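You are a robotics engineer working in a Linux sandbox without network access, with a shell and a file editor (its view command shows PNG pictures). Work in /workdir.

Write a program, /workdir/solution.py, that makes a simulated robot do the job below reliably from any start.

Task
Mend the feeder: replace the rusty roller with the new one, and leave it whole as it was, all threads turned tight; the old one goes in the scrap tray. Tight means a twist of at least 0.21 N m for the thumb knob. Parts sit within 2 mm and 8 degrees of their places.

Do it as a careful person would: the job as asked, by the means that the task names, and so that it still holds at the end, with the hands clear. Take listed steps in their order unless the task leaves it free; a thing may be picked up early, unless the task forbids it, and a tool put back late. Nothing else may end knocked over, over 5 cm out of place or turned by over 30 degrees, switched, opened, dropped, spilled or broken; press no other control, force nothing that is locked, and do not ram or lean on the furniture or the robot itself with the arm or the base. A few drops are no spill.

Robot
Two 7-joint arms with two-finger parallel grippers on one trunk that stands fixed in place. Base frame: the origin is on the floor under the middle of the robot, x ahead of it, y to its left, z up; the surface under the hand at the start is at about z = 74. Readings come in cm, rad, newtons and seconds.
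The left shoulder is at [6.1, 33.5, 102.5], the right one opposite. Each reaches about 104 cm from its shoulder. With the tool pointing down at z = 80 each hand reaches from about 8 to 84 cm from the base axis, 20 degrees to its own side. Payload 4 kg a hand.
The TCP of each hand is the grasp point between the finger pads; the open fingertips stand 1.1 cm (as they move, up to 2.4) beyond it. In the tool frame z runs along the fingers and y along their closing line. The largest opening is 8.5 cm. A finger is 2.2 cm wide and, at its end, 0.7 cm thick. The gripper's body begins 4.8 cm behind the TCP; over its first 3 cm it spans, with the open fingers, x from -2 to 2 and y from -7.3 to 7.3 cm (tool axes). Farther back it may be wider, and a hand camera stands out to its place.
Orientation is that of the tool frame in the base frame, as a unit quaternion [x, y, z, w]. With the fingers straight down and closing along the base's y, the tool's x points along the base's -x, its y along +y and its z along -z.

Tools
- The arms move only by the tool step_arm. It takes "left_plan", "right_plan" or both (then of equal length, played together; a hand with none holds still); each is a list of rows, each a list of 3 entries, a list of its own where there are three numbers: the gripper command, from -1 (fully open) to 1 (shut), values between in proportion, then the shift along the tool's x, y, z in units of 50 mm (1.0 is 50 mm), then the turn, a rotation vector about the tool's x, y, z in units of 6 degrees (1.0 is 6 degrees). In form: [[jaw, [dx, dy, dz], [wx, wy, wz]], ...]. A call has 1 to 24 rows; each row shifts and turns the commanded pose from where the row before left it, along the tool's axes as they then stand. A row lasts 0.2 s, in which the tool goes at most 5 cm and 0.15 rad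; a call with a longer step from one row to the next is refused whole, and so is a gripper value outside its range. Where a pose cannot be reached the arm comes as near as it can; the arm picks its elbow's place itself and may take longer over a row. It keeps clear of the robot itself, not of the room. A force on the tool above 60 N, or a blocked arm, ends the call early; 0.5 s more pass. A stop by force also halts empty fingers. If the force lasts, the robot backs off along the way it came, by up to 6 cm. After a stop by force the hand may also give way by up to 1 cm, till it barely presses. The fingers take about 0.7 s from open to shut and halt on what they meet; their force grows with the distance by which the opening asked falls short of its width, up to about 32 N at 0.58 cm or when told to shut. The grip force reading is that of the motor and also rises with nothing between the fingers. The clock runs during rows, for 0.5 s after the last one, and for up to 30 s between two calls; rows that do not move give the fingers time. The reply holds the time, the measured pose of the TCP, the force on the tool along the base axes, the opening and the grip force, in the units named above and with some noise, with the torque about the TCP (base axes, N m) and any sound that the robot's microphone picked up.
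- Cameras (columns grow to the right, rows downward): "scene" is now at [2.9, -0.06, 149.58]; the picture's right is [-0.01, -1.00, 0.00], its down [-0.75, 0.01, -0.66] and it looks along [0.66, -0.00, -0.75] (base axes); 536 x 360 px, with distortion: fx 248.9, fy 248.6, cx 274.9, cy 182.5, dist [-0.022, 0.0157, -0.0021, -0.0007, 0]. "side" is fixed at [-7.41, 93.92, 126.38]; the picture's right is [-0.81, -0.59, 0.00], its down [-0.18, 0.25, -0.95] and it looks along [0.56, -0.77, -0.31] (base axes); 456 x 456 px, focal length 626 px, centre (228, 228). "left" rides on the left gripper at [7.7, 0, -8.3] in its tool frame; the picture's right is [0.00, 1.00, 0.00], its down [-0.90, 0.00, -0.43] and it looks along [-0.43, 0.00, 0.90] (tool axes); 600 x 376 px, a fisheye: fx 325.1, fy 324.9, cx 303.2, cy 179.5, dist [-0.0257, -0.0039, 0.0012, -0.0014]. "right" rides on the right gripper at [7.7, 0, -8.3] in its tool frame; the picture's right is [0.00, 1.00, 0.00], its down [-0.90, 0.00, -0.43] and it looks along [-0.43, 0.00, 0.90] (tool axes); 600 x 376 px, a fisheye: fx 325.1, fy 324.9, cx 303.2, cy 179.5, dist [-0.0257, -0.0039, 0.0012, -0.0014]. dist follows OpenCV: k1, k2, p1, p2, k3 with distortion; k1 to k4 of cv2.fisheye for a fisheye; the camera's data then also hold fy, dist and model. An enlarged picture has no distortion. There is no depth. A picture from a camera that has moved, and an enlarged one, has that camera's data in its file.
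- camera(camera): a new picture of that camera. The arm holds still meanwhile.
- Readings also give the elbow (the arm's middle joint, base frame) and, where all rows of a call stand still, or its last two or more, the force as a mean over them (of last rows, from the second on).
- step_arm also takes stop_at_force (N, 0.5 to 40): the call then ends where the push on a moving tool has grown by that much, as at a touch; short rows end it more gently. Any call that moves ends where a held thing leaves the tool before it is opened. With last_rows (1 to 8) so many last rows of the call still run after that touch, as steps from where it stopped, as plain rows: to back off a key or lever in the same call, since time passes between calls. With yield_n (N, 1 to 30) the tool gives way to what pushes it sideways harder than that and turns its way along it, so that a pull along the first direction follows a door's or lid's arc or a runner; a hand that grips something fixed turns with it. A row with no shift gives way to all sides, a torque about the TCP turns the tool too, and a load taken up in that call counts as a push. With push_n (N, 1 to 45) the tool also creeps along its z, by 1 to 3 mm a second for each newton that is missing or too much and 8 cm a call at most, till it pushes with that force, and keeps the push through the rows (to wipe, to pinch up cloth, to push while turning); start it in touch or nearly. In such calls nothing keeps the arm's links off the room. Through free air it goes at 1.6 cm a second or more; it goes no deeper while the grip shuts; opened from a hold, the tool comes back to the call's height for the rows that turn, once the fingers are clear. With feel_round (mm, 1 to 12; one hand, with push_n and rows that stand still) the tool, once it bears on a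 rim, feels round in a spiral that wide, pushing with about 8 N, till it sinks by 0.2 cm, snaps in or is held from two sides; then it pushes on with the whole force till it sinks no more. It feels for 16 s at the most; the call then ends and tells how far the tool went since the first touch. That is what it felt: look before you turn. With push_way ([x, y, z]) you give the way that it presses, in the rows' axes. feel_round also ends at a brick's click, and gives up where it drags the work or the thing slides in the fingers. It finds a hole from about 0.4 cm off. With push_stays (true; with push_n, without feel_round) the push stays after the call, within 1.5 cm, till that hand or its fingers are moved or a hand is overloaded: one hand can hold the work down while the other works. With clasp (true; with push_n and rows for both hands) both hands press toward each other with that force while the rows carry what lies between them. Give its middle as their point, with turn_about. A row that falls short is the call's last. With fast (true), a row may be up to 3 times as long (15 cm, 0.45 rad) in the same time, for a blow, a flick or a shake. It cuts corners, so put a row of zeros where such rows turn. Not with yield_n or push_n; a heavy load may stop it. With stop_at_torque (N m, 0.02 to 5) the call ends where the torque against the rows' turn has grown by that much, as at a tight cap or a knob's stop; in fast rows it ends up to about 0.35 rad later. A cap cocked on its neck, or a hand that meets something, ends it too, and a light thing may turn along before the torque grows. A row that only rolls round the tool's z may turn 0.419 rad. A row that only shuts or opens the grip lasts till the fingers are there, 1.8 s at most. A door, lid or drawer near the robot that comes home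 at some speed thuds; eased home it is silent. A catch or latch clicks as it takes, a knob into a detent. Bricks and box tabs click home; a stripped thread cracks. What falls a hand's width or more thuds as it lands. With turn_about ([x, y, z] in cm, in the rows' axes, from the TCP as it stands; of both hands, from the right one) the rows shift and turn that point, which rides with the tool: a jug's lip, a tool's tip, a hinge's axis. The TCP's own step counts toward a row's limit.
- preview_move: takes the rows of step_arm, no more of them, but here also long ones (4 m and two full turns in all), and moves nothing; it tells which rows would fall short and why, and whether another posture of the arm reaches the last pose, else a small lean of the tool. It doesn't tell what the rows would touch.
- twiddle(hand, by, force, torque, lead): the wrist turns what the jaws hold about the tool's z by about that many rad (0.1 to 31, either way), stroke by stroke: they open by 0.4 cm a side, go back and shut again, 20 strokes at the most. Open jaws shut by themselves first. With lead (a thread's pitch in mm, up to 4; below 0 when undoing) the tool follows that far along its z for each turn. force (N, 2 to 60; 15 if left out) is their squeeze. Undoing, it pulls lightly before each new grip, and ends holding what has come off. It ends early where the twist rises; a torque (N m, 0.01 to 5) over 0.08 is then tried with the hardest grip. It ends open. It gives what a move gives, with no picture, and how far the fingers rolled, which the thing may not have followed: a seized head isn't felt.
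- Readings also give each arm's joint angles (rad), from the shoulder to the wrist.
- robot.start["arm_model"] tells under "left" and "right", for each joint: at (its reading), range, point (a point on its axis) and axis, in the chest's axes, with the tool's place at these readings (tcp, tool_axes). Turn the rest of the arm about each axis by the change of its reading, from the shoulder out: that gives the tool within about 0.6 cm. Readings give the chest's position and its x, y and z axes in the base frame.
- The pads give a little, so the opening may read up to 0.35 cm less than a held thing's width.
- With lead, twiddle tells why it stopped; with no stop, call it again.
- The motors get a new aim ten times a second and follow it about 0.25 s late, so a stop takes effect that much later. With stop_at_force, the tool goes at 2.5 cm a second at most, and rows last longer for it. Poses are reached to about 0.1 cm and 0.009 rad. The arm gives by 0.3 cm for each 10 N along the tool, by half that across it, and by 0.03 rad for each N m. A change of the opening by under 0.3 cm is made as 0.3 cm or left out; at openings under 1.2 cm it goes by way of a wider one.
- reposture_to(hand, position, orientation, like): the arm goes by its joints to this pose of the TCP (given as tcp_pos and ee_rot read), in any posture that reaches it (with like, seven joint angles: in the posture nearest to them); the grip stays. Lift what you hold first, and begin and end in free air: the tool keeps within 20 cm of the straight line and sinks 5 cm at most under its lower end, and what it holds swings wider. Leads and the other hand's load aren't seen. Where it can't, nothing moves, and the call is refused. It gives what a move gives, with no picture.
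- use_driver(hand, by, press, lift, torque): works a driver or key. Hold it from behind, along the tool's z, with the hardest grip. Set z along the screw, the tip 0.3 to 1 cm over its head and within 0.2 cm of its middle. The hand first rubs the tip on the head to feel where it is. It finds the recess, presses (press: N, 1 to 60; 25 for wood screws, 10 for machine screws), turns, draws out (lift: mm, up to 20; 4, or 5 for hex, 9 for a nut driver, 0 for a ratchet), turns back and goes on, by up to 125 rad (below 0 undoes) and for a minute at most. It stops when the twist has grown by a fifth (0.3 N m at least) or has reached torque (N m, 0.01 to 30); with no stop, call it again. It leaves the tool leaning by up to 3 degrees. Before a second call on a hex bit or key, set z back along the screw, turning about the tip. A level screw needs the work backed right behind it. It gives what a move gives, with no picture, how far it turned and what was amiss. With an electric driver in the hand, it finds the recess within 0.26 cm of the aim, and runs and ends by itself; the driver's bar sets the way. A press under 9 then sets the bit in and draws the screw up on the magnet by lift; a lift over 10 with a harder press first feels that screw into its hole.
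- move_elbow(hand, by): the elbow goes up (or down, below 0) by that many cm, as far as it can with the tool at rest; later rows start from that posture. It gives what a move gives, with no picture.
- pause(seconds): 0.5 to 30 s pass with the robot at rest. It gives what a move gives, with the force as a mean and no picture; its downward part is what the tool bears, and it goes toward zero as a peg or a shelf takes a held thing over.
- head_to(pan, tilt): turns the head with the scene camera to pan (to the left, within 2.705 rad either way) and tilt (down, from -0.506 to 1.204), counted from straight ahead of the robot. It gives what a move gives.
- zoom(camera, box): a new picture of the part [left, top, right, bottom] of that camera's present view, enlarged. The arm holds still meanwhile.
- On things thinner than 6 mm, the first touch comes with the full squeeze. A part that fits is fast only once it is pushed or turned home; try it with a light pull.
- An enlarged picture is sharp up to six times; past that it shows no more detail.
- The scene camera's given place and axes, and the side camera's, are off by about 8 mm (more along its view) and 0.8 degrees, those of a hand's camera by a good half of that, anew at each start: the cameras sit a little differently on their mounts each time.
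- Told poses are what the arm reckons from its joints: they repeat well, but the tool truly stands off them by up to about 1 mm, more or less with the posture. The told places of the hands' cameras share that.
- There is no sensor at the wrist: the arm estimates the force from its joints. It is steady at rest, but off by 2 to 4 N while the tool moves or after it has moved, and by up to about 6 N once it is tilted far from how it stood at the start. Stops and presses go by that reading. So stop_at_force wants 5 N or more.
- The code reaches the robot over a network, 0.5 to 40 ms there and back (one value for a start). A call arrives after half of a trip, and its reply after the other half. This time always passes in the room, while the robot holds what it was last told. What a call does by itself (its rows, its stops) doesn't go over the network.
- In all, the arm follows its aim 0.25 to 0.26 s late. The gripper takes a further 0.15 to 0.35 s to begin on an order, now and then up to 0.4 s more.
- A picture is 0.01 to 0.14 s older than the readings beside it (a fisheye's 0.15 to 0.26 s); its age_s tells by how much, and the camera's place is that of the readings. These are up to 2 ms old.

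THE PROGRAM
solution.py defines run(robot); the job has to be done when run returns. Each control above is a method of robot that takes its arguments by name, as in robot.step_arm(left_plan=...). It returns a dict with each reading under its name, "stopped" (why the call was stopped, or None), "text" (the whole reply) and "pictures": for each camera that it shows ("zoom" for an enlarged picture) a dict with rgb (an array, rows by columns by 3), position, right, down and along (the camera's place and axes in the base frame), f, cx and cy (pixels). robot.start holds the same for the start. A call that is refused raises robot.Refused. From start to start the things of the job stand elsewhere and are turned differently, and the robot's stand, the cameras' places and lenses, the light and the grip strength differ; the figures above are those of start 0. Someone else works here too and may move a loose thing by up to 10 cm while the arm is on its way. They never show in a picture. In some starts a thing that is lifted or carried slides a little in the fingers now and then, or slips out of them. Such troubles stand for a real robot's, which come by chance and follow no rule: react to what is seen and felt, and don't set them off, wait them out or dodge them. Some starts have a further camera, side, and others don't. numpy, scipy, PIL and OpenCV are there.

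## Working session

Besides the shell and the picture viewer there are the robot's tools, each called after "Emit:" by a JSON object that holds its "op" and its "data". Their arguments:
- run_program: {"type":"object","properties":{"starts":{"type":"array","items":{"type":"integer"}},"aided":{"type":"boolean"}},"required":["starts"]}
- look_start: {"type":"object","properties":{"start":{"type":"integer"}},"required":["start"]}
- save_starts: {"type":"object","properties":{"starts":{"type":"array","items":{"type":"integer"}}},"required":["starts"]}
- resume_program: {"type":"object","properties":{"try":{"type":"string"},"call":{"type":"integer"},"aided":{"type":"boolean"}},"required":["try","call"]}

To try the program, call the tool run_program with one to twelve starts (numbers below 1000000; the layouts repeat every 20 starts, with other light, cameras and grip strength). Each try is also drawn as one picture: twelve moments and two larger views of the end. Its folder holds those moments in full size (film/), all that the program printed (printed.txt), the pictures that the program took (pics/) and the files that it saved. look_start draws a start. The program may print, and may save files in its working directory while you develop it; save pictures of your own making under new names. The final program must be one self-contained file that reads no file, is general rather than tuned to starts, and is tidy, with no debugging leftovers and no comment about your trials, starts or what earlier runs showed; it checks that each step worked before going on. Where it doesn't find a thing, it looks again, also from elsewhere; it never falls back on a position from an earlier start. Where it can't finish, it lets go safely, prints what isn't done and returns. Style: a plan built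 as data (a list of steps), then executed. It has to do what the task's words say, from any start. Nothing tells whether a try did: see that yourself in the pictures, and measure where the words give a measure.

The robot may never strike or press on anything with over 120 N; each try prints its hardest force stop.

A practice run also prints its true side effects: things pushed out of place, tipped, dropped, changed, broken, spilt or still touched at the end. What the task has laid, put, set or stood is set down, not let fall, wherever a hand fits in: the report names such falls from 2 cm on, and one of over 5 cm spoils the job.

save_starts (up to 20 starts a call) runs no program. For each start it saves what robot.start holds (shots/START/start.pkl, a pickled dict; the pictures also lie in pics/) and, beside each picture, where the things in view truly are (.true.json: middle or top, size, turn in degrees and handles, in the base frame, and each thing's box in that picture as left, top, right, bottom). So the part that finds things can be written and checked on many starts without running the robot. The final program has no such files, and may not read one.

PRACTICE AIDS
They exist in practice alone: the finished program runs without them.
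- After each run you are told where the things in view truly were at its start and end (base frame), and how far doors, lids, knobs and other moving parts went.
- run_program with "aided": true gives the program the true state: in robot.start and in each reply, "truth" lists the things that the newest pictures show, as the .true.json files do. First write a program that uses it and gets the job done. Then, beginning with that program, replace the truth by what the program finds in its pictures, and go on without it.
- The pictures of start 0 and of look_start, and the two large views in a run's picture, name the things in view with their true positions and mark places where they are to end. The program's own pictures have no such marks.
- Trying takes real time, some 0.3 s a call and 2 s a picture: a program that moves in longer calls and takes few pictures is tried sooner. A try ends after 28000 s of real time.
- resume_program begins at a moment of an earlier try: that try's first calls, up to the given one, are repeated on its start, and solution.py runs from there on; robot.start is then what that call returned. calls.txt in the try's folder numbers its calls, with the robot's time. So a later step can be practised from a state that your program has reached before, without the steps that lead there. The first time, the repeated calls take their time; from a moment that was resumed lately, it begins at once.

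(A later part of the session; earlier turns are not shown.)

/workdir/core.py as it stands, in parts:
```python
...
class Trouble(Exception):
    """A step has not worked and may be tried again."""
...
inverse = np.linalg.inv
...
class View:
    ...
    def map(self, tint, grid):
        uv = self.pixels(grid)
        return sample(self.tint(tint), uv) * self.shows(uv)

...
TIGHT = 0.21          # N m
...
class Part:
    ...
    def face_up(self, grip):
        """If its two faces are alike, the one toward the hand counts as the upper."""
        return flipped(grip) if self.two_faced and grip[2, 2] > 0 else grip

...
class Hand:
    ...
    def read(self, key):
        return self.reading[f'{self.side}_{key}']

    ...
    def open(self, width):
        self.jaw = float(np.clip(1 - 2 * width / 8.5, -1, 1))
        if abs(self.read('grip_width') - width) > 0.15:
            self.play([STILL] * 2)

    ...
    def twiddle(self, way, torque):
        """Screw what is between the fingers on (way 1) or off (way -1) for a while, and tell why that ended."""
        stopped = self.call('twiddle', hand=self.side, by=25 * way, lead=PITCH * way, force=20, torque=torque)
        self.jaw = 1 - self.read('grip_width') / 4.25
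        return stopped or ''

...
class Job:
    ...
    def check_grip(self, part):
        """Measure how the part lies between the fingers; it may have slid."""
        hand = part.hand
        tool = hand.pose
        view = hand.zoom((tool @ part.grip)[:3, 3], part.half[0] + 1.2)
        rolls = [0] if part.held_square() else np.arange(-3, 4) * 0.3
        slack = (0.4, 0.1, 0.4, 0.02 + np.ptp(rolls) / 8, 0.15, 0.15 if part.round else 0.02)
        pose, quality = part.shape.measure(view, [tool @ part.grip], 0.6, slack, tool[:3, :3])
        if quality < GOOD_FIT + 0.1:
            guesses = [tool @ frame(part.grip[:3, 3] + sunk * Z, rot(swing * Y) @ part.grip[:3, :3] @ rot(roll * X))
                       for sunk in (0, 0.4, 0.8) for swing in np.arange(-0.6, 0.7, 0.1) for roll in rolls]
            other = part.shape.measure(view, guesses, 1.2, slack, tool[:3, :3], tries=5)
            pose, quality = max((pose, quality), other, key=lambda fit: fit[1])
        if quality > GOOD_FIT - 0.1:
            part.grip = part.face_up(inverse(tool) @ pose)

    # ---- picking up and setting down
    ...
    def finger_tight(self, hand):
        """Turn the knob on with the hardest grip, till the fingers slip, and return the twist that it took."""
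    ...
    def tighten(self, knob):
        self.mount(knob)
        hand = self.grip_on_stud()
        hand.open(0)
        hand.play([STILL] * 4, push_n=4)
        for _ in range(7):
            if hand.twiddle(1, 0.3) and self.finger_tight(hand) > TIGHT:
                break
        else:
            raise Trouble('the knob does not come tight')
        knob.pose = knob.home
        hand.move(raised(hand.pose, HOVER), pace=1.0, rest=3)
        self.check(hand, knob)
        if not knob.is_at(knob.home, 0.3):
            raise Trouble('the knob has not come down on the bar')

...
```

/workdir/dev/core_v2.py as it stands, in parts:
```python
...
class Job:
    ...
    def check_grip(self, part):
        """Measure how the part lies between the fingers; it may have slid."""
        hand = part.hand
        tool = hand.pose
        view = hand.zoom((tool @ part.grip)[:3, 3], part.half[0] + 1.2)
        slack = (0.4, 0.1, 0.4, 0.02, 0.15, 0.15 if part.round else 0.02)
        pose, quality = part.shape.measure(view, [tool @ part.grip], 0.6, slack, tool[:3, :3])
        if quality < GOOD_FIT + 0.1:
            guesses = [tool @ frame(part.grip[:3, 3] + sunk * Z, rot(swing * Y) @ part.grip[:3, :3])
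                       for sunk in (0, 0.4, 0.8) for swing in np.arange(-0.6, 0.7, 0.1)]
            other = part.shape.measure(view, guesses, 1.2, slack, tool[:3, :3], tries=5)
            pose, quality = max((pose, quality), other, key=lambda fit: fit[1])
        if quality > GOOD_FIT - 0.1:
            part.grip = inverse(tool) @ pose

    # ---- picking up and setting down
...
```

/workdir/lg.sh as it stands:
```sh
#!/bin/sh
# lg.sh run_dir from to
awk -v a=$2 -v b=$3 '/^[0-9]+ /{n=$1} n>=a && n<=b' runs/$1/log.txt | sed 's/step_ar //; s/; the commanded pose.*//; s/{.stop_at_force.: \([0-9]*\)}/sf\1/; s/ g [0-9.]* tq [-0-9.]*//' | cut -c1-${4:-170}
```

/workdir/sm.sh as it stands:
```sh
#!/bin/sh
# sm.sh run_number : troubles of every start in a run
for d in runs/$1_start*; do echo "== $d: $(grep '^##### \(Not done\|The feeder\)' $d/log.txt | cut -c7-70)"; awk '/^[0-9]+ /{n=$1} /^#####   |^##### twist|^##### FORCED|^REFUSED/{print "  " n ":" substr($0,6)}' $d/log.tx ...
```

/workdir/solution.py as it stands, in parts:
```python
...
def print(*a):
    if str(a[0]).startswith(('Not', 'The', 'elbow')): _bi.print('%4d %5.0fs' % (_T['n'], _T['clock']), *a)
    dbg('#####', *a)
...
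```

Emit:
{"op": "run_program", "data": {"starts": [76,77,78,79,80,81,82,83,84,85,86,87], "aided": true}}

```text
start 76: the program ran to its end; ended at 1059 s after 318 calls; force stops 0; side effects: none; picture: runs/026_start76/film.png
truly, at the start (base frame, cm): new roller middle [60.4, -8.4, 74.7], turned -15.0 degrees; keeper bar middle [66.3, -11.0, 81.3], turned -90.0 degrees; thumb knob middle [66.3, -15.8, 82.5], turned -90.0 degrees; rusty roller middle [66.3, -11.0, 80.1], turned -90.0 degrees; scrap tray top [68.1, 15.0, 74.4], turned -90.0 degrees; scrap tray middle [68.1, 15.0, 75.4], turned -90.0 degrees; drilled pipe middle [63.6, 37.5, 77.4], turned -90.0 degrees
truly, at the end (base frame, cm): new roller middle [66.3, -10.9, 80.1], turned -90.0 degrees; keeper bar middle [66.3, -10.9, 81.3], turned -90.0 degrees; thumb knob middle [66.3, -15.8, 82.5], turned -104.0 degrees; rusty roller middle [68.2, 15.1, 75.1], turned 75.0 degrees; scrap tray top [68.1, 15.0, 74.4], turned -90.0 degrees; drilled pipe middle [63.6, 37.5, 77.4], turned -90.0 degrees; clamp strap middle [74.0, 35.5, 74.5], turned -90.0 degrees; vee block middle [74.1, 41.5, 75.7], turned -90.0 degrees; clamp strap middle [74.0, 30.0, 74.5], turned -90.0 degrees; scrap tray middle [68.1, 15.0, 75.4], turned -90.0 degrees; vee block middle [74.1, 47.5, 75.7], turned -90.0 degrees
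 318  1059s The feeder is mended.
 318  1059s elbow min -38.11 real 1036 s

start 77: the program ran to its end; ended at 945 s after 276 calls; force stops 0; side effects: none; picture: runs/026_start77/film.png
truly, at the start (base frame, cm): new roller middle [71.5, -14.2, 74.7], turned -101.0 degrees; keeper bar middle [61.3, -1.0, 81.3], turned -90.0 degrees; thumb knob middle [61.3, -5.8, 82.5], turned -90.0 degrees; rusty roller middle [61.3, -1.0, 80.1], turned -90.0 degrees; scrap tray top [63.1, 25.0, 74.4], turned -90.0 degrees; scrap tray middle [63.1, 25.0, 75.4], turned -90.0 degrees
truly, at the end (base frame, cm): new roller middle [61.3, -1.0, 80.1], turned -89.0 degrees; keeper bar middle [61.3, -0.9, 81.3], turned -90.0 degrees; thumb knob middle [61.3, -5.8, 82.5], turned -86.0 degrees; rusty roller middle [63.1, 25.0, 75.1], turned 150.0 degrees; scrap tray top [63.1, 25.0, 74.4], turned -90.0 degrees; drilled pipe middle [58.6, 47.5, 77.4], turned -90.0 degrees; scrap tray middle [63.1, 25.0, 75.4], turned -90.0 degrees; clamp strap middle [69.0, 40.0, 74.5], turned -90.0 degrees; clamp strap middle [69.0, 45.5, 74.5], turned -90.0 degrees; vee block middle [69.1, 51.5, 75.7], turned -90.0 degrees; vee block middle [69.1, 57.5, 75.7], turned -90.0 degrees
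 276   945s The feeder is mended.
 276   945s elbow min -37.2 real 811 s

start 78: the program ran to its end; ended at 1131 s after 350 calls; force stops 0; side effects: none; picture: runs/026_start78/film.png
truly, at the start (base frame, cm): new roller middle [77.4, -9.3, 74.7], turned 59.0 degrees; keeper bar middle [61.3, -1.0, 81.3], turned -90.0 degrees; thumb knob middle [61.3, -5.8, 82.5], turned -90.0 degrees; rusty roller middle [61.3, -1.0, 80.1], turned -90.0 degrees; scrap tray top [63.1, 25.0, 74.4], turned -90.0 degrees; scrap tray middle [63.1, 25.0, 75.4], turned -90.0 degrees; drilled pipe middle [58.6, 47.5, 77.4], turned -90.0 degrees; clamp strap middle [69.0, 40.0, 74.5], turned -90.0 degrees; clamp strap middle [69.0, 45.5, 74.5], turned -90.0 degrees
truly, at the end (base frame, cm): new roller middle [61.3, -1.0, 80.1], turned -180.0 degrees; keeper bar middle [61.3, -1.0, 81.3], turned -90.0 degrees; thumb knob middle [61.3, -5.8, 82.5], turned -52.0 degrees; rusty roller middle [63.1, 25.0, 75.1], turned 136.0 degrees; scrap tray top [63.1, 25.0, 74.4], turned -90.0 degrees; drilled pipe middle [58.6, 47.5, 77.4], turned -90.0 degrees; scrap tray middle [63.1, 25.0, 75.4], turned -90.0 degrees; clamp strap middle [69.0, 40.0, 74.5], turned -90.0 degrees; clamp strap middle [69.0, 45.5, 74.5], turned -90.0 degrees; vee block middle [69.1, 51.5, 75.7], turned -90.0 degrees; vee block middle [69.1, 57.5, 75.7], turned -90.0 degrees
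 350  1131s The feeder is mended.
 350  1131s elbow min -39.71 real 1078 s

start 79: the program ran to its end; ended at 1278 s after 386 calls; force stops 0; side effects: none; picture: runs/026_start79/film.png
truly, at the start (base frame, cm): new roller middle [75.2, -19.6, 74.7], turned 57.0 degrees; keeper bar middle [61.3, -1.0, 81.3], turned -90.0 degrees; thumb knob middle [61.3, -5.8, 82.5], turned -90.0 degrees; rusty roller middle [61.3, -1.0, 80.1], turned -90.0 degrees; scrap tray top [63.1, 25.0, 74.4], turned -90.0 degrees; scrap tray middle [63.1, 25.0, 75.4], turned -90.0 degrees; drilled pipe middle [58.6, 47.5, 77.4], turned -90.0 degrees; clamp strap middle [69.0, 40.0, 74.5], turned -90.0 degrees; clamp strap middle [69.0, 45.5, 74.5], turned -90.0 degrees; vee block middle [69.1, 51.5, 75.7], turned -90.0 degrees
truly, at the end (base frame, cm): new roller middle [61.3, -1.0, 80.1], turned 91.0 degrees; keeper bar middle [61.3, -1.0, 81.3], turned -90.0 degrees; thumb knob middle [61.3, -5.8, 82.5], turned -56.0 degrees; rusty roller middle [63.2, 24.9, 75.1], turned -119.0 degrees; scrap tray top [63.1, 25.0, 74.4], turned -90.0 degrees; drilled pipe middle [58.6, 47.5, 77.4], turned -90.0 degrees; scrap tray middle [63.1, 25.0, 75.4], turned -90.0 degrees; clamp strap middle [69.0, 40.0, 74.5], turned -90.0 degrees; clamp strap middle [69.0, 45.5, 74.5], turned -90.0 degrees; vee block middle [69.1, 51.5, 75.7], turned -90.0 degrees; vee block middle [69.1, 57.5, 75.7], turned -90.0 degrees
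 386  1278s The feeder is mended.
 386  1278s elbow min -40.71 real 1324 s

start 80: the program ran to its end; ended at 1160 s after 360 calls; force stops 0; side effects: none; picture: runs/026_start80/film.png
truly, at the start (base frame, cm): new roller middle [77.4, -18.8, 74.7], turned 84.0 degrees; keeper bar middle [61.3, -1.0, 81.3], turned -90.0 degrees; thumb knob middle [61.3, -5.8, 82.5], turned -90.0 degrees; rusty roller middle [61.3, -1.0, 80.1], turned -90.0 degrees; scrap tray top [63.1, 25.0, 74.4], turned -90.0 degrees; scrap tray middle [63.1, 25.0, 75.4], turned -90.0 degrees
truly, at the end (base frame, cm): new roller middle [61.3, -1.0, 80.1], turned 90.0 degrees; keeper bar middle [61.3, -1.0, 81.3], turned -90.0 degrees; thumb knob middle [61.3, -5.8, 82.5], turned -84.0 degrees; rusty roller middle [64.5, 28.1, 75.1], turned -148.0 degrees; scrap tray top [63.1, 25.0, 74.4], turned -90.0 degrees; drilled pipe middle [58.6, 47.5, 77.4], turned -90.0 degrees; scrap tray middle [63.1, 25.0, 75.4], turned -90.0 degrees; clamp strap middle [69.0, 40.0, 74.5], turned -90.0 degrees; clamp strap middle [69.0, 45.5, 74.5], turned -90.0 degrees; vee block middle [69.1, 51.5, 75.7], turned -90.0 degrees; vee block middle [69.1, 57.5, 75.7], turned -90.0 degrees
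 360  1160s The feeder is mended.
 360  1160s elbow min -39.68 real 1207 s

start 81: the program ran to its end; ended at 1423 s after 464 calls; force stops 0; side effects: none; picture: runs/026_start81/film.png
truly, at the start (base frame, cm): new roller middle [66.5, -28.0, 74.7], turned -153.0 degrees; keeper bar middle [56.3, -11.0, 81.3], turned -90.0 degrees; thumb knob middle [56.3, -15.8, 82.5], turned -90.0 degrees; rusty roller middle [56.3, -11.0, 80.1], turned -90.0 degrees; scrap tray top [58.1, 15.0, 74.4], turned -90.0 degrees; scrap tray middle [58.1, 15.0, 75.4], turned -90.0 degrees; leaflet middle [79.8, -0.4, 87.3], turned -85.0 degrees; clamp strap middle [64.0, 30.0, 74.5], turned -90.0 degrees; drilled pipe middle [53.6, 37.5, 77.4], turned -90.0 degrees; clamp strap middle [64.0, 35.5, 74.5], turned -90.0 degrees; vee block middle [64.1, 41.5, 75.7], turned -90.0 degrees
truly, at the end (base frame, cm): new roller middle [56.3, -11.0, 80.1], turned 89.0 degrees; keeper bar middle [56.3, -11.0, 81.3], turned -90.0 degrees; thumb knob middle [56.3, -15.8, 82.5], turned -84.0 degrees; rusty roller middle [58.1, 14.9, 75.1], turned 59.0 degrees; scrap tray top [58.1, 15.0, 74.4], turned -90.0 degrees; drilled pipe middle [53.6, 37.5, 77.4], turned -90.0 degrees; clamp strap middle [64.0, 35.5, 74.5], turned -90.0 degrees; vee block middle [64.1, 41.5, 75.7], turned -90.0 degrees; clamp strap middle [64.0, 30.0, 74.5], turned -90.0 degrees; vee block middle [64.1, 47.5, 75.7], turned -90.0 degrees; scrap tray middle [58.1, 15.0, 75.4], turned -90.0 degrees
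 464  1424s The feeder is mended.
 464  1424s elbow min -40.21 real 1417 s

start 82: the program ran to its end; ended at 1083 s after 343 calls; force stops 0; side effects: none; picture: runs/026_start82/film.png
truly, at the start (base frame, cm): new roller middle [37.8, -29.2, 74.7], turned 97.0 degrees; keeper bar middle [56.3, -11.0, 81.3], turned -90.0 degrees; thumb knob middle [56.3, -15.8, 82.5], turned -90.0 degrees; rusty roller middle [56.3, -11.0, 80.1], turned -90.0 degrees; scrap tray top [58.1, 15.0, 74.4], turned -90.0 degrees; scrap tray middle [58.1, 15.0, 75.4], turned -90.0 degrees; clamp strap middle [64.0, 30.0, 74.5], turned -90.0 degrees; drilled pipe middle [53.6, 37.5, 77.4], turned -90.0 degrees; clamp strap middle [64.0, 35.5, 74.5], turned -90.0 degrees
truly, at the end (base frame, cm): new roller middle [56.3, -11.0, 80.1], turned 0.0 degrees; keeper bar middle [56.3, -11.0, 81.3], turned -90.0 degrees; thumb knob middle [56.3, -15.8, 82.5], turned -76.0 degrees; rusty roller middle [58.1, 15.2, 75.1], turned 105.0 degrees; scrap tray top [58.1, 15.2, 74.4], turned -91.0 degrees; drilled pipe middle [53.6, 37.5, 77.4], turned -90.0 degrees; clamp strap middle [64.0, 35.5, 74.5], turned -90.0 degrees; vee block middle [64.1, 41.5, 75.7], turned -90.0 degrees; clamp strap middle [64.0, 30.0, 74.5], turned -90.0 degrees; vee block middle [64.1, 47.5, 75.7], turned -90.0 degrees; scrap tray middle [58.1, 15.2, 75.4], turned -91.0 degrees
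 343  1083s The feeder is mended.
 343  1083s elbow min -39.42 real 991 s

start 83: the program ran to its end; ended at 1196 s after 353 calls; force stops 0; side effects: none; picture: runs/026_start83/film.png
truly, at the start (base frame, cm): new roller middle [46.7, -29.8, 74.7], turned -7.0 degrees; keeper bar middle [56.3, -16.0, 81.3], turned -90.0 degrees; thumb knob middle [56.3, -20.8, 82.5], turned -90.0 degrees; rusty roller middle [56.3, -16.0, 80.1], turned -90.0 degrees; scrap tray top [58.1, 10.0, 74.4], turned -90.0 degrees; scrap tray middle [58.1, 10.0, 75.4], turned -90.0 degrees; drilled pipe middle [53.6, 32.5, 77.4], turned -90.0 degrees; clamp strap middle [64.0, 25.0, 74.5], turned -90.0 degrees
truly, at the end (base frame, cm): new roller middle [56.3, -16.0, 80.1], turned 0.0 degrees; keeper bar middle [56.3, -16.0, 81.3], turned -90.0 degrees; thumb knob middle [56.3, -20.8, 82.5], turned 125.0 degrees; rusty roller middle [58.0, 10.1, 75.1], turned -45.0 degrees; scrap tray top [58.1, 10.0, 74.4], turned -90.0 degrees; drilled pipe middle [53.6, 32.5, 77.4], turned -90.0 degrees; vee block middle [64.1, 36.5, 75.7], turned -90.0 degrees; clamp strap middle [64.0, 30.5, 74.5], turned -90.0 degrees; vee block middle [64.1, 42.5, 75.7], turned -90.0 degrees; clamp strap middle [64.0, 25.0, 74.5], turned -90.0 degrees; scrap tray middle [58.1, 10.0, 75.4], turned -90.0 degrees
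 353  1196s The feeder is mended.
 353  1196s elbow min -41.61 real 1156 s

start 84: the program ran to its end; ended at 1215 s after 379 calls; force stops 0; side effects: none; picture: runs/026_start84/film.png
truly, at the start (base frame, cm): new roller middle [58.6, -20.7, 74.7], turned 150.0 degrees; keeper bar middle [51.3, -6.0, 81.3], turned -90.0 degrees; thumb knob middle [51.3, -10.8, 82.5], turned -90.0 degrees; rusty roller middle [51.3, -6.0, 80.1], turned -90.0 degrees; scrap tray top [53.1, 20.0, 74.4], turned -90.0 degrees; scrap tray middle [53.1, 20.0, 75.4], turned -90.0 degrees; clamp strap middle [59.0, 35.0, 74.5], turned -90.0 degrees; drilled pipe middle [48.6, 42.5, 77.4], turned -90.0 degrees; clamp strap middle [59.0, 40.5, 74.5], turned -90.0 degrees; vee block middle [59.1, 46.5, 75.7], turned -90.0 degrees; leaflet middle [78.9, -6.6, 87.3], turned -77.0 degrees; vee block middle [59.1, 52.5, 75.7], turned -90.0 degrees
truly, at the end (base frame, cm): new roller middle [51.3, -6.0, 80.1], turned -90.0 degrees; keeper bar middle [51.3, -5.9, 81.3], turned -90.0 degrees; thumb knob middle [51.3, -10.8, 82.5], turned -35.0 degrees; rusty roller middle [53.2, 20.1, 75.1], turned -180.0 degrees; scrap tray top [53.1, 20.0, 74.4], turned -90.0 degrees; drilled pipe middle [48.6, 42.5, 77.4], turned -90.0 degrees; clamp strap middle [59.0, 35.0, 74.5], turned -90.0 degrees; clamp strap middle [59.0, 40.5, 74.5], turned -90.0 degrees; scrap tray middle [53.1, 20.0, 75.4], turned -90.0 degrees; vee block middle [59.1, 46.5, 75.7], turned -90.0 degrees; vee block middle [59.1, 52.5, 75.7], turned -90.0 degrees
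 379  1215s The feeder is mended.
 379  1215s elbow min -43.71 real 1240 s

start 85: the program ran to its end; ended at 1534 s after 466 calls; force stops 0; side effects: none; picture: runs/026_start85/film.png
truly, at the start (base frame, cm): new roller middle [57.9, -26.5, 74.7], turned 154.0 degrees; keeper bar middle [61.3, -16.0, 81.3], turned -90.0 degrees; thumb knob middle [61.3, -20.8, 82.5], turned -90.0 degrees; rusty roller middle [61.3, -16.0, 80.1], turned -90.0 degrees; scrap tray top [63.1, 10.0, 74.4], turned -90.0 degrees; scrap tray middle [63.1, 10.0, 75.4], turned -90.0 degrees; drilled pipe middle [58.6, 32.5, 77.4], turned -90.0 degrees; clamp strap middle [69.0, 25.0, 74.5], turned -90.0 degrees
truly, at the end (base frame, cm): new roller middle [61.3, -16.0, 80.1], turned -180.0 degrees; keeper bar middle [61.3, -15.9, 81.3], turned -90.0 degrees; thumb knob middle [61.3, -20.8, 82.5], turned -173.0 degrees; rusty roller middle [63.1, 10.1, 75.1], turned 30.0 degrees; scrap tray top [63.1, 10.0, 74.4], turned -90.0 degrees; drilled pipe middle [58.6, 32.5, 77.4], turned -90.0 degrees; vee block middle [69.1, 36.5, 75.7], turned -90.0 degrees; clamp strap middle [69.0, 30.5, 74.5], turned -90.0 degrees; vee block middle [69.1, 42.5, 75.7], turned -90.0 degrees; clamp strap middle [69.0, 25.0, 74.5], turned -90.0 degrees; scrap tray middle [63.1, 10.0, 75.4], turned -90.0 degrees
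 466  1534s The feeder is mended.
 466  1534s elbow min -40.03 real 1589 s

start 86: the program ran to its end; ended at 1704 s after 532 calls; force stops 1, the hardest at 60 N; side effects: none; picture: runs/026_start86/film.png
truly, at the start (base frame, cm): new roller middle [73.5, -14.6, 74.7], turned -88.0 degrees; keeper bar middle [66.3, -1.0, 81.3], turned -90.0 degrees; thumb knob middle [66.3, -5.8, 82.5], turned -90.0 degrees; rusty roller middle [66.3, -1.0, 80.1], turned -90.0 degrees; scrap tray top [68.1, 25.0, 74.4], turned -90.0 degrees; scrap tray middle [68.1, 25.0, 75.4], turned -90.0 degrees; drilled pipe middle [63.6, 47.5, 77.4], turned -90.0 degrees; clamp strap middle [74.0, 40.0, 74.5], turned -90.0 degrees
truly, at the end (base frame, cm): new roller middle [66.3, -1.0, 80.1], turned -89.0 degrees; keeper bar middle [66.3, -1.0, 81.3], turned 90.0 degrees; thumb knob middle [66.3, -5.8, 82.5], turned 49.0 degrees; rusty roller middle [68.2, 25.1, 75.1], turned -119.0 degrees; scrap tray top [68.2, 25.1, 74.4], turned -90.0 degrees; drilled pipe middle [63.6, 47.5, 77.4], turned -90.0 degrees; scrap tray middle [68.2, 25.1, 75.4], turned -90.0 degrees; clamp strap middle [74.0, 40.0, 74.5], turned -90.0 degrees; clamp strap middle [74.0, 45.5, 74.5], turned -90.0 degrees; vee block middle [74.1, 51.5, 75.7], turned -90.0 degrees; vee block middle [74.1, 57.5, 75.7], turned -90.0 degrees
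 532  1704s The feeder is mended.
 532  1704s elbow min -40.12 real 1680 s

start 87: the program ran to its end; ended at 1051 s after 297 calls; force stops 0; side effects: none; picture: runs/026_start87/film.png
truly, at the start (base frame, cm): new roller middle [56.4, -27.4, 74.7], turned -23.0 degrees; keeper bar middle [61.3, -11.0, 81.3], turned -90.0 degrees; thumb knob middle [61.3, -15.8, 82.5], turned -90.0 degrees; rusty roller middle [61.3, -11.0, 80.1], turned -90.0 degrees; scrap tray top [63.1, 15.0, 74.4], turned -90.0 degrees; scrap tray middle [63.1, 15.0, 75.4], turned -90.0 degrees; clamp strap middle [69.0, 30.0, 74.5], turned -90.0 degrees; drilled pipe middle [58.6, 37.5, 77.4], turned -90.0 degrees; leaflet middle [87.3, -9.2, 87.3], turned -81.0 degrees; clamp strap middle [69.0, 35.5, 74.5], turned -90.0 degrees
truly, at the end (base frame, cm): new roller middle [61.3, -11.0, 80.1], turned 0.0 degrees; keeper bar middle [61.3, -10.9, 81.3], turned -90.0 degrees; thumb knob middle [61.3, -15.8, 82.5], turned -92.0 degrees; rusty roller middle [65.3, 19.0, 75.1], turned 59.0 degrees; scrap tray top [63.3, 15.4, 74.4], turned -92.0 degrees; drilled pipe middle [58.6, 37.5, 77.4], turned -90.0 degrees; clamp strap middle [69.0, 35.5, 74.5], turned -90.0 degrees; vee block middle [69.1, 41.5, 75.7], turned -90.0 degrees; clamp strap middle [69.0, 30.0, 74.5], turned -90.0 degrees; vee block middle [69.1, 47.5, 75.7], turned -90.0 degrees; scrap tray middle [63.3, 15.4, 75.4], turned -92.0 degrees
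 297  1051s The feeder is mended.
 297  1051s elbow min -40.59 real 1093 s
```

```bash
cd /workdir && ./sm.sh 026 | grep -v FORCED | grep -v "slipped out" | cut -c1-120; grep -n "60 N\|force above\|overload" runs/026_start86/log.txt | cut -c1-260
```

```text
== runs/026_start76: The feeder is mended.
  315: twist 0.37
== runs/026_start77: The feeder is mended.
  273: twist 0.33
== runs/026_start78: The feeder is mended.
  347: twist 0.47
== runs/026_start79: The feeder is mended.
  262:   the bar is not where it was
  383: twist 0.51
== runs/026_start80: The feeder is mended.
  357: twist 0.59
== runs/026_start81: The feeder is mended.
  320:   the new roller does not go on
  461: twist 0.40
== runs/026_start82: The feeder is mended.
  233:   DRAG new roller
  233:   the new roller could not be gripped as it lay
  340: twist 0.46
== runs/026_start83: The feeder is mended.
  98:   the new roller is not where it was
  182:   the way of the left hand is not clear
  296:   the knob is not where it was
  350: twist 0.39
== runs/026_start84: The feeder is mended.
  215:   the new roller is not on its seat
  376: twist 0.38
== runs/026_start85: The feeder is mended.
  78:   DRAG bar
  78:   the bar could not be gripped as it lay
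  93:   DRAG bar
  93:   the bar could not be gripped as it lay
  161:   the bar is not where it was
  410:   the knob is not where it was
  463: twist 0.51
== runs/026_start86: The feeder is mended.
  151:   the rusty roller is not where it was
  381:   DRAG bar
  381:   the bar could not be gripped as it lay
  393:   the fingers have missed the bar
  412:   the right arm did not get there: out of reach
  413:   the right arm did not get there: stopped in row 8 (right hand): the arm was blocked (hand on something outside)
  415:   the right arm did not get there: stopped in row 2 (right hand): the force on the tool passed its limit at 60 N 
  453:   the knob is not where it was
  529: twist 0.46
== runs/026_start87: The feeder is mended.
  294: twist 0.29
730:415 1260s step_ar r 24  [43.97  7.08 83.3 ] yaw -0.4 [ 70.7 -71. ] F [-1.1, -0.5, 1.6] w 0.8 g 34.8 tq -0.46 j7 1.2 el 8 stopped in row 2 (right hand): the force on the tool passed its limit at 60 N (the reading 
731:#####   the right arm did not get there: stopped in row 2 (right hand): the force on the tool passed its limit at 60 N (the readings are from after the stop); the commanded pose is now the measured one
```

```bash
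cd /workdir && ./lg.sh runs/026_start86 383 432 260; echo; ./lg.sh runs/026_start83 176 190 220
```

```text
awk: fatal: cannot open file `runs/runs/026_start86/log.txt' for reading: No such file or directory
awk: fatal: cannot open file `runs/runs/026_start83/log.txt' for reading: No such file or directory
```

```bash
cd /workdir && ./lg.sh 026_start86 383 432 260; echo; ./lg.sh 026_start83 176 190 220
```

```text
383 1142s r 6  [69.01 -2.85 89.46] yaw -150.1 [  8.4 -15. ] F [-0.9, -1.6, 0.5] w 0.8 j7 0.1 el -21  
384 1147s r 19  [ 43.83 -35.5   96.97] yaw -89.8 [-0.   0.2] F [-1.6, -1.5, 1.3] w 0.8 j7 1.5 el -37  
385 zoom scene
     spots bar [array([70.5,  2. , 79.5]), array([76. ,  2.8, 74.4])]
386 1152s l 19  [67.98  4.03 95.  ] yaw 8.3 [ -6.5 -13.4] F [-0.7, -2.7, -1.0] w 4.76 j7 2.4 el 26  
387 zoom left
     suggest 11.3s
388 1166s l 21  [66.16  4.65 94.45] yaw 128.7 [ -6.7 -13.4] F [0.0, -2.3, 2.0] w 4.76 j7 0.5 el 21  
389 zoom left
     suggest 11.5s
     REC bar True s 0.86 [69.89  1.69 79.81] yaw 90.5 tilt 89.8 | true ([69.7, 1.7, 79.8], -89.0, 90, 389)
     ERR bar [ 0.19 -0.01  0.01] yaw -0.5 true [69.7, 1.7, 79.8] -89.0 tilt 90
     ERR bar [ 0.19 -0.01  0.01] yaw -0.5 true [69.7, 1.7, 79.8] -89.0 tilt 90
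     best_grip 1 None
     best_grip 1740 ('left', array([-2.26, -0.  ,  0.8 ]), array([ 0.,  1., -0.]))
390 1186s l 14  [69.96  0.22 86.12] yaw 90.4 [-29.6  -0.4] F [0.0, -2.0, -0.3] w 4.76 j7 1.3 el 29  
391 1187s l 2  [69.96  0.22 86.12] yaw 90.4 [-29.6  -0.4] F [0.0, -2.0, -0.3] w 1.48 j7 1.3 el 29  
392 zoom left
     fit yellow 3 q 0.96 [69.91  1.68 79.76] yaw -89.5 tilt 89.8
     ERR bar [ 0.21 -0.02 -0.04] yaw -0.5 true [69.7, 1.7, 79.8] -89.0 tilt 90
393 1190s l 12 sf8 [69.95  0.07 82.71] yaw 90.6 [-29.7   0.2] F [2.2, -0.1, 2.6] w 1.48 j7 1.4 el 29 stopped in row 12 (left hand): the force on the tool changed by as much as was asked; the  
#####   the fingers have missed the bar
394 1192s l 6  [69.88  0.06 86.17] yaw 90.6 [-29.6   0.1] F [1.3, -1.2, -1.1] w 1.48 j7 1.3 el 28  
395 1197s l 21  [43.89 35.55 96.98] yaw 90.2 [-0.2 -0. ] F [0.6, -0.6, 0.6] w 1.48 j7 1.6 el 36  
396 zoom scene
     spots bar [array([70.5,  2. , 79.5]), array([76. ,  2.8, 74.4])]
397 1202s r 20  [67.85 -0.79 94.84] yaw -45.7 [  7.2 -13.1] F [-1.9, -1.4, 0.7] w 0.8 j7 1.7 el -24  
398 zoom right
     suggest 11.7s
399 1217s r 22  [65.71 -0.05 94.49] yaw -177.8 [  7.3 -12.8] F [-1.4, -1.2, 1.1] w 0.8 j7 -0.4 el -19  
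400 zoom right
     suggest 12.4s
     REC bar True s 0.94 [69.63  1.81 79.8 ] yaw 91.0 tilt 90.0 | true ([69.7, 1.7, 79.8], -89.0, 90, 400)
     ERR bar [-0.07  0.11  0.  ] yaw 0.0 true [69.7, 1.7, 79.8] -89.0 tilt 90
     ERR bar [-0.07  0.11  0.  ] yaw 0.0 true [69.7, 1.7, 79.8] -89.0 tilt 90
     best_grip 1 None
     best_grip 1740 ('right', array([-0.57, -0.  ,  2.69]), array([ 0.,  1., -0.]))
401 1233s r 20  [69.73  0.93 86.91] yaw -88.7 [29.7  0.5] F [-1.4, -1.7, 1.0] w 0.8 j7 1.3 el -30  
402 1234s r 2  [69.73  0.93 86.91] yaw -88.7 [29.7  0.5] F [-1.4, -1.7, 1.0] w 1.48 j7 1.3 el -30  
403 zoom right
     fit yellow 3 q 0.98 [69.66  1.84 79.78] yaw 91.0 tilt 90.0
     ERR bar [-0.04  0.14 -0.02] yaw 0.0 true [69.7, 1.7, 79.8] -89.0 tilt 90
404 1237s r 12 sf8 [69.67  0.96 82.42] yaw -88.7 [29.7  0.5] F [-1.1, -1.6, 2.2] w 1.48 j7 1.3 el -30  
405 1238s r 2  [69.64  0.96 82.4 ] yaw -89.2 [29.7  0.2] F [-1.9, -1.6, 1.9] w 0.8 j7 1.3 el -30  
406 1240s r 6  [69.61  0.99 84.6 ] yaw -89.2 [29.7  0.2] F [-1.3, -1.9, -1.3] w 0.8 j7 1.3 el -30  
407 1242s r 6  [69.65  1.01 86.91] yaw -89.2 [29.7  0.2] F [-2.1, -1.4, -1.7] w 0.8 j7 1.3 el -30  
408 zoom right
     fit yellow 1 q 0.91 [69.69  1.84 84.26] yaw 91.0 tilt 90.3
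     grip [-0.59  0.04  2.72] axis [ -0.3 -57.3] yaw -0.4
     ERR bar [-0.11  0.04 -0.04] yaw 0.0 true [69.8, 1.8, 84.3] -89.0 tilt 90
409 1246s r 15  [46.01  9.07 84.79] yaw -120.0 [13.4 23.6] F [-1.0, -2.8, -0.9] w 0.8 j7 0.4 el -19  
410 zoom right
     fit yellow 1 q 0.92 [44.74  9.16 82.37] yaw 75.2 tilt 63.2
     grip [-0.55  0.09  2.68] axis [ 0.4 57.3] yaw -0.3
     ERR bar [-0.06 -0.04 -0.03] yaw 0.2 true [44.8, 9.2, 82.4] -105.0 tilt 118
411 1251s r 24  [43.81  8.19 80.56] yaw -22.0 [ 63.8 -52.8] F [-0.4, -0.3, 0.9] w 0.8 j7 2.0 el -7  
412 1254s r 9  [42.21  8.19 80.55] yaw 5.9 [ 73.5 -73. ] F [-14.8, 0.8, 33.1] w 0.8 j7 1.6 el 8  ["right hand out of reach, approached as far as the arm can: row 8 (row 8: the arm would meet the robot's body; short by 0.1 cm and 0.052 rad)"]
#####   the right arm did not get there: out of reach
413 1257s r 8  [42.43  8.05 80.69] yaw 2.8 [ 74.  -72.6] F [0.1, -0.7, 0.9] w 0.8 j7 1.4 el 7 stopped in row 8 (right hand): the arm was blocked (hand on something outside); the comman 
#####   the right arm did not get there: stopped in row 8 (right hand): the arm was blocked (hand on something outside)
414 1259s r 8  [43.3   7.84 81.59] yaw 0.2 [ 71.1 -68.3] F [-25.6, 4.5, -5.7] w 0.8 j7 1.2 el 8  
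415 1260s r 24  [43.97  7.08 83.3 ] yaw -0.4 [ 70.7 -71. ] F [-1.1, -0.5, 1.6] w 0.8 j7 1.2 el 8 stopped in row 2 (right hand): the force on the tool passed its limit at 60 N (the reading 
#####   the right arm did not get there: stopped in row 2 (right hand): the force on the tool passed its limit at 60 N (the readings are from after the stop)
416 1263s r 9  [46.87  5.11 86.86] yaw 0.0 [ 70.9 -70.8] F [0.7, -0.6, 1.3] w 0.8 j7 1.1 el 8  
417 1268s r 24  [43.26 10.11 85.27] yaw -79.0 [ -7.7 -29.1] F [-1.1, -1.0, -0.5] w 0.8 j7 0.8 el -1  
418 1270s r 3  [43.25 10.11 85.22] yaw -79.0 [ -7.8 -29. ] F [-1.2, -1.1, -0.9] w 0.8 j7 0.8 el -1  
419 zoom right
     fit yellow 1 q 0.91 [44.73  9.2  82.96] yaw 80.5 tilt 63.0
     grip [-0.58  0.07  2.79] axis [ 0.6 57.3] yaw -0.3
     ERR bar [ 0.03 -0.   -0.04] yaw -0.5 true [44.7, 9.2, 83.0] -99.0 tilt 64
420 1271s r 2  [43.27 10.14 83.9 ] yaw -79.0 [ -7.8 -29. ] F [-0.9, -2.4, -0.1] w 0.8 j7 0.8 el -0  
421 1272s r 7 sf8 [43.22 10.18 81.29] yaw -79.2 [ -7.3 -28.8] F [-1.0, -0.7, 0.0] w 0.8 j7 0.7 el 1  
422 1275s r 9 sf5 [43.25 10.19 80.84] yaw -79.0 [ -7.3 -29. ] F [-1.1, -1.0, 2.0] w 0.8 j7 0.7 el 1 stopped in row 9 (right hand): the force on the tool changed by as much as was asked; the  
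423 1276s r 2  [43.24 10.16 80.82] yaw -78.8 [ -7.9 -29.1] F [-0.9, -0.7, 1.7] w 1.56 j7 0.7 el 1  
424 1278s r 9  [41.1   9.55 85.31] yaw -78.9 [ -7.7 -29.1] F [-1.2, -1.6, 0.1] w 1.56 j7 0.7 el -2  
425 1283s r 21  [ 43.7  -35.48  96.9 ] yaw -89.8 [0.1 0.1] F [-0.9, -1.7, 1.3] w 1.56 j7 1.9 el -27  
426 zoom scene
     spots bar [array([47.2,  8.5, 74.4])]
427 1289s r 24  [46.71  9.52 90.3 ] yaw 118.8 [0.1 0.1] F [-1.1, -2.8, 0.4] w 1.56 j7 -1.3 el 1  
428 zoom right
     suggest 11.5s
429 1305s r 24  [47.98  9.05 90.33] yaw -59.8 [-0.1 -0.1] F [-1.4, -1.3, 0.9] w 1.56 j7 1.6 el -7  
430 1308s r 13  [48.47  8.79 90.33] yaw 11.1 [0.1 0. ] F [-1.2, -1.7, 1.5] w 1.56 j7 2.7 el -10  
431 zoom right
     suggest 12.4s
     REC bar True s 0.95 [47.68  8.41 74.3 ] yaw 87.1 tilt 3.3 | true ([44.8, 9.4, 78.6], -99.0, 63, 422)
     best_grip 1 ('right', array([0.21, 0.  , 2.42]), array([-0.26,  0.  , -0.97]))
432 1324s r 20  [47.77  8.82 81.29] yaw -93.2 [-14.9   0.8] F [-1.4, -2.6, 0.7] w 1.56 j7 0.9 el 1  

176 614s r 10  [ 43.7  -35.44  97.01] yaw -89.8 [ 0.  -0.2] F [0.5, -1.1, -0.5] w 0.79 j7 1.8 el -31  
177 620s l 24  [52.46 41.79 87.08] yaw -102.3 [  2.8 -11.5] F [-1.1, 1.0, -0.2] w 8.51 j7 -0.7 el 29  
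178 622s l 10  [54.56 43.39 84.58] yaw -58.8 [  3.7 -14.5] F [-0.8, -0.1, -0.3] w 8.51 j7 -1.2 el 27  
179 zoom left
     suggest 7.7s
180 630s l 24  [ 58.34 -20.47  89.15] yaw -117.5 [-15.4 -16.2] F [-0.7, 1.4, -0.3] w 8.51 j7 -1.6 el 4  
181 631s l 3  [ 58.35 -20.44  89.15] yaw -117.5 [-15.4 -16.1] F [-0.8, 1.3, -0.4] w 8.51 j7 -1.6 el 4  
182 zoom left
     suggest 5.5s
#####   the way of the left hand is not clear
183 635s l 7  [ 57.15 -19.84  92.58] yaw -117.5 [-15.4 -16.1] F [-1.4, 1.7, -0.9] w 8.51 j7 -1.6 el 5  
184 641s l 24  [44.22 35.44 96.88] yaw 90.5 [-0.2 -0.1] F [-0.7, 0.6, 0.2] w 8.51 j7 1.7 el 33  
185 642s l 3  [44.22 35.43 96.88] yaw 90.0 [-0.3 -0.2] F [-0.8, 0.3, 0.2] w 8.51 j7 1.7 el 33  
186 zoom scene
     spots new roller [array([ 53. , -16. ,  74.7]), array([ 60.5, -47.8,  74.7])]
187 645s r 13  [ 49.71 -18.52  84.3 ] yaw -134.5 [ 2.5 -6.6] F [0.0, -1.4, 0.5] w 0.79 j7 0.9 el -20  
188 zoom right
     suggest 5.8s
189 651s r 16  [ 54.73 -18.3   84.74] yaw -54.6 [-0.1  0.1] F [0.5, -0.1, 2.1] w 0.79 j7 2.0 el -24  
190 zoom right
     suggest 4.8s
```

```bash
cd /workdir && python3 - <<'E'
s=open('core.py').read()
old="""            part.grip = part.face_up(inverse(tool) @ pose)
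"""
new="""            part.grip = inverse(tool) @ pose
"""
assert old in s
s=s.replace(old,new)
open('core.py','w').write(s)
E
grep -n "face_up" core.py; python3 - <<'E'
import ast,re
src=open('/workdir/core.py').read()
t=ast.parse(src)
names=set()
for n in ast.walk(t):
    if isinstance(n,(ast.FunctionDef,ast.ClassDef)): names.add(n.name)
for n in t.body:
    if isinstance(n,ast.Assign):
        for x in ast.walk(n.targets[0]):
            if isinstance(x,ast.Name): names.add(x.id)
for n in sorted(names):
    if len(re.findall(r'\b'+n+r'\b',src))<2: print('unused',n)
attrs=set(re.findall(r'self\.(\w+)',src))
for a in sorted(attrs):
    if len(re.findall(r'\b'+a+r'\b',src))<2: print('attr unused',a)
print(max(map(len,src.split('\n'))))
E
cp core.py solution.py
```

```text
545:    def face_up(self, grip):
770:        part.grip = part.face_up(inverse(self.pose) @ part.pose)
1062:                    placing = self.best_place(hand, part, part.face_up(grips[i]), places)[1]
unused run
120
```

```bash
cd /workdir && python3 - <<'E'
s=open('core.py').read()
old="""            if hand.twiddle(1, 0.3) and self.finger_tight(hand) > TIGHT:
                break
        else:
            raise Trouble('the knob does not come tight')
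"""
new="""            twist = self.finger_tight(hand) if hand.twiddle(1, 0.3) else 0.0
            if twist > TIGHT:
                break
        else:
            raise Trouble('the knob does not come tight')
        print(f'  the knob took a twist of about {twist:.2f} N m')
"""
assert old in s
s=s.replace(old,new)
open('core.py','w').write(s)
E
cp core.py solution.py && python3 -m py_compile solution.py && md5sum solution.py
```

```text
97126f8918e383b503b96f26180e3d74  solution.py
```

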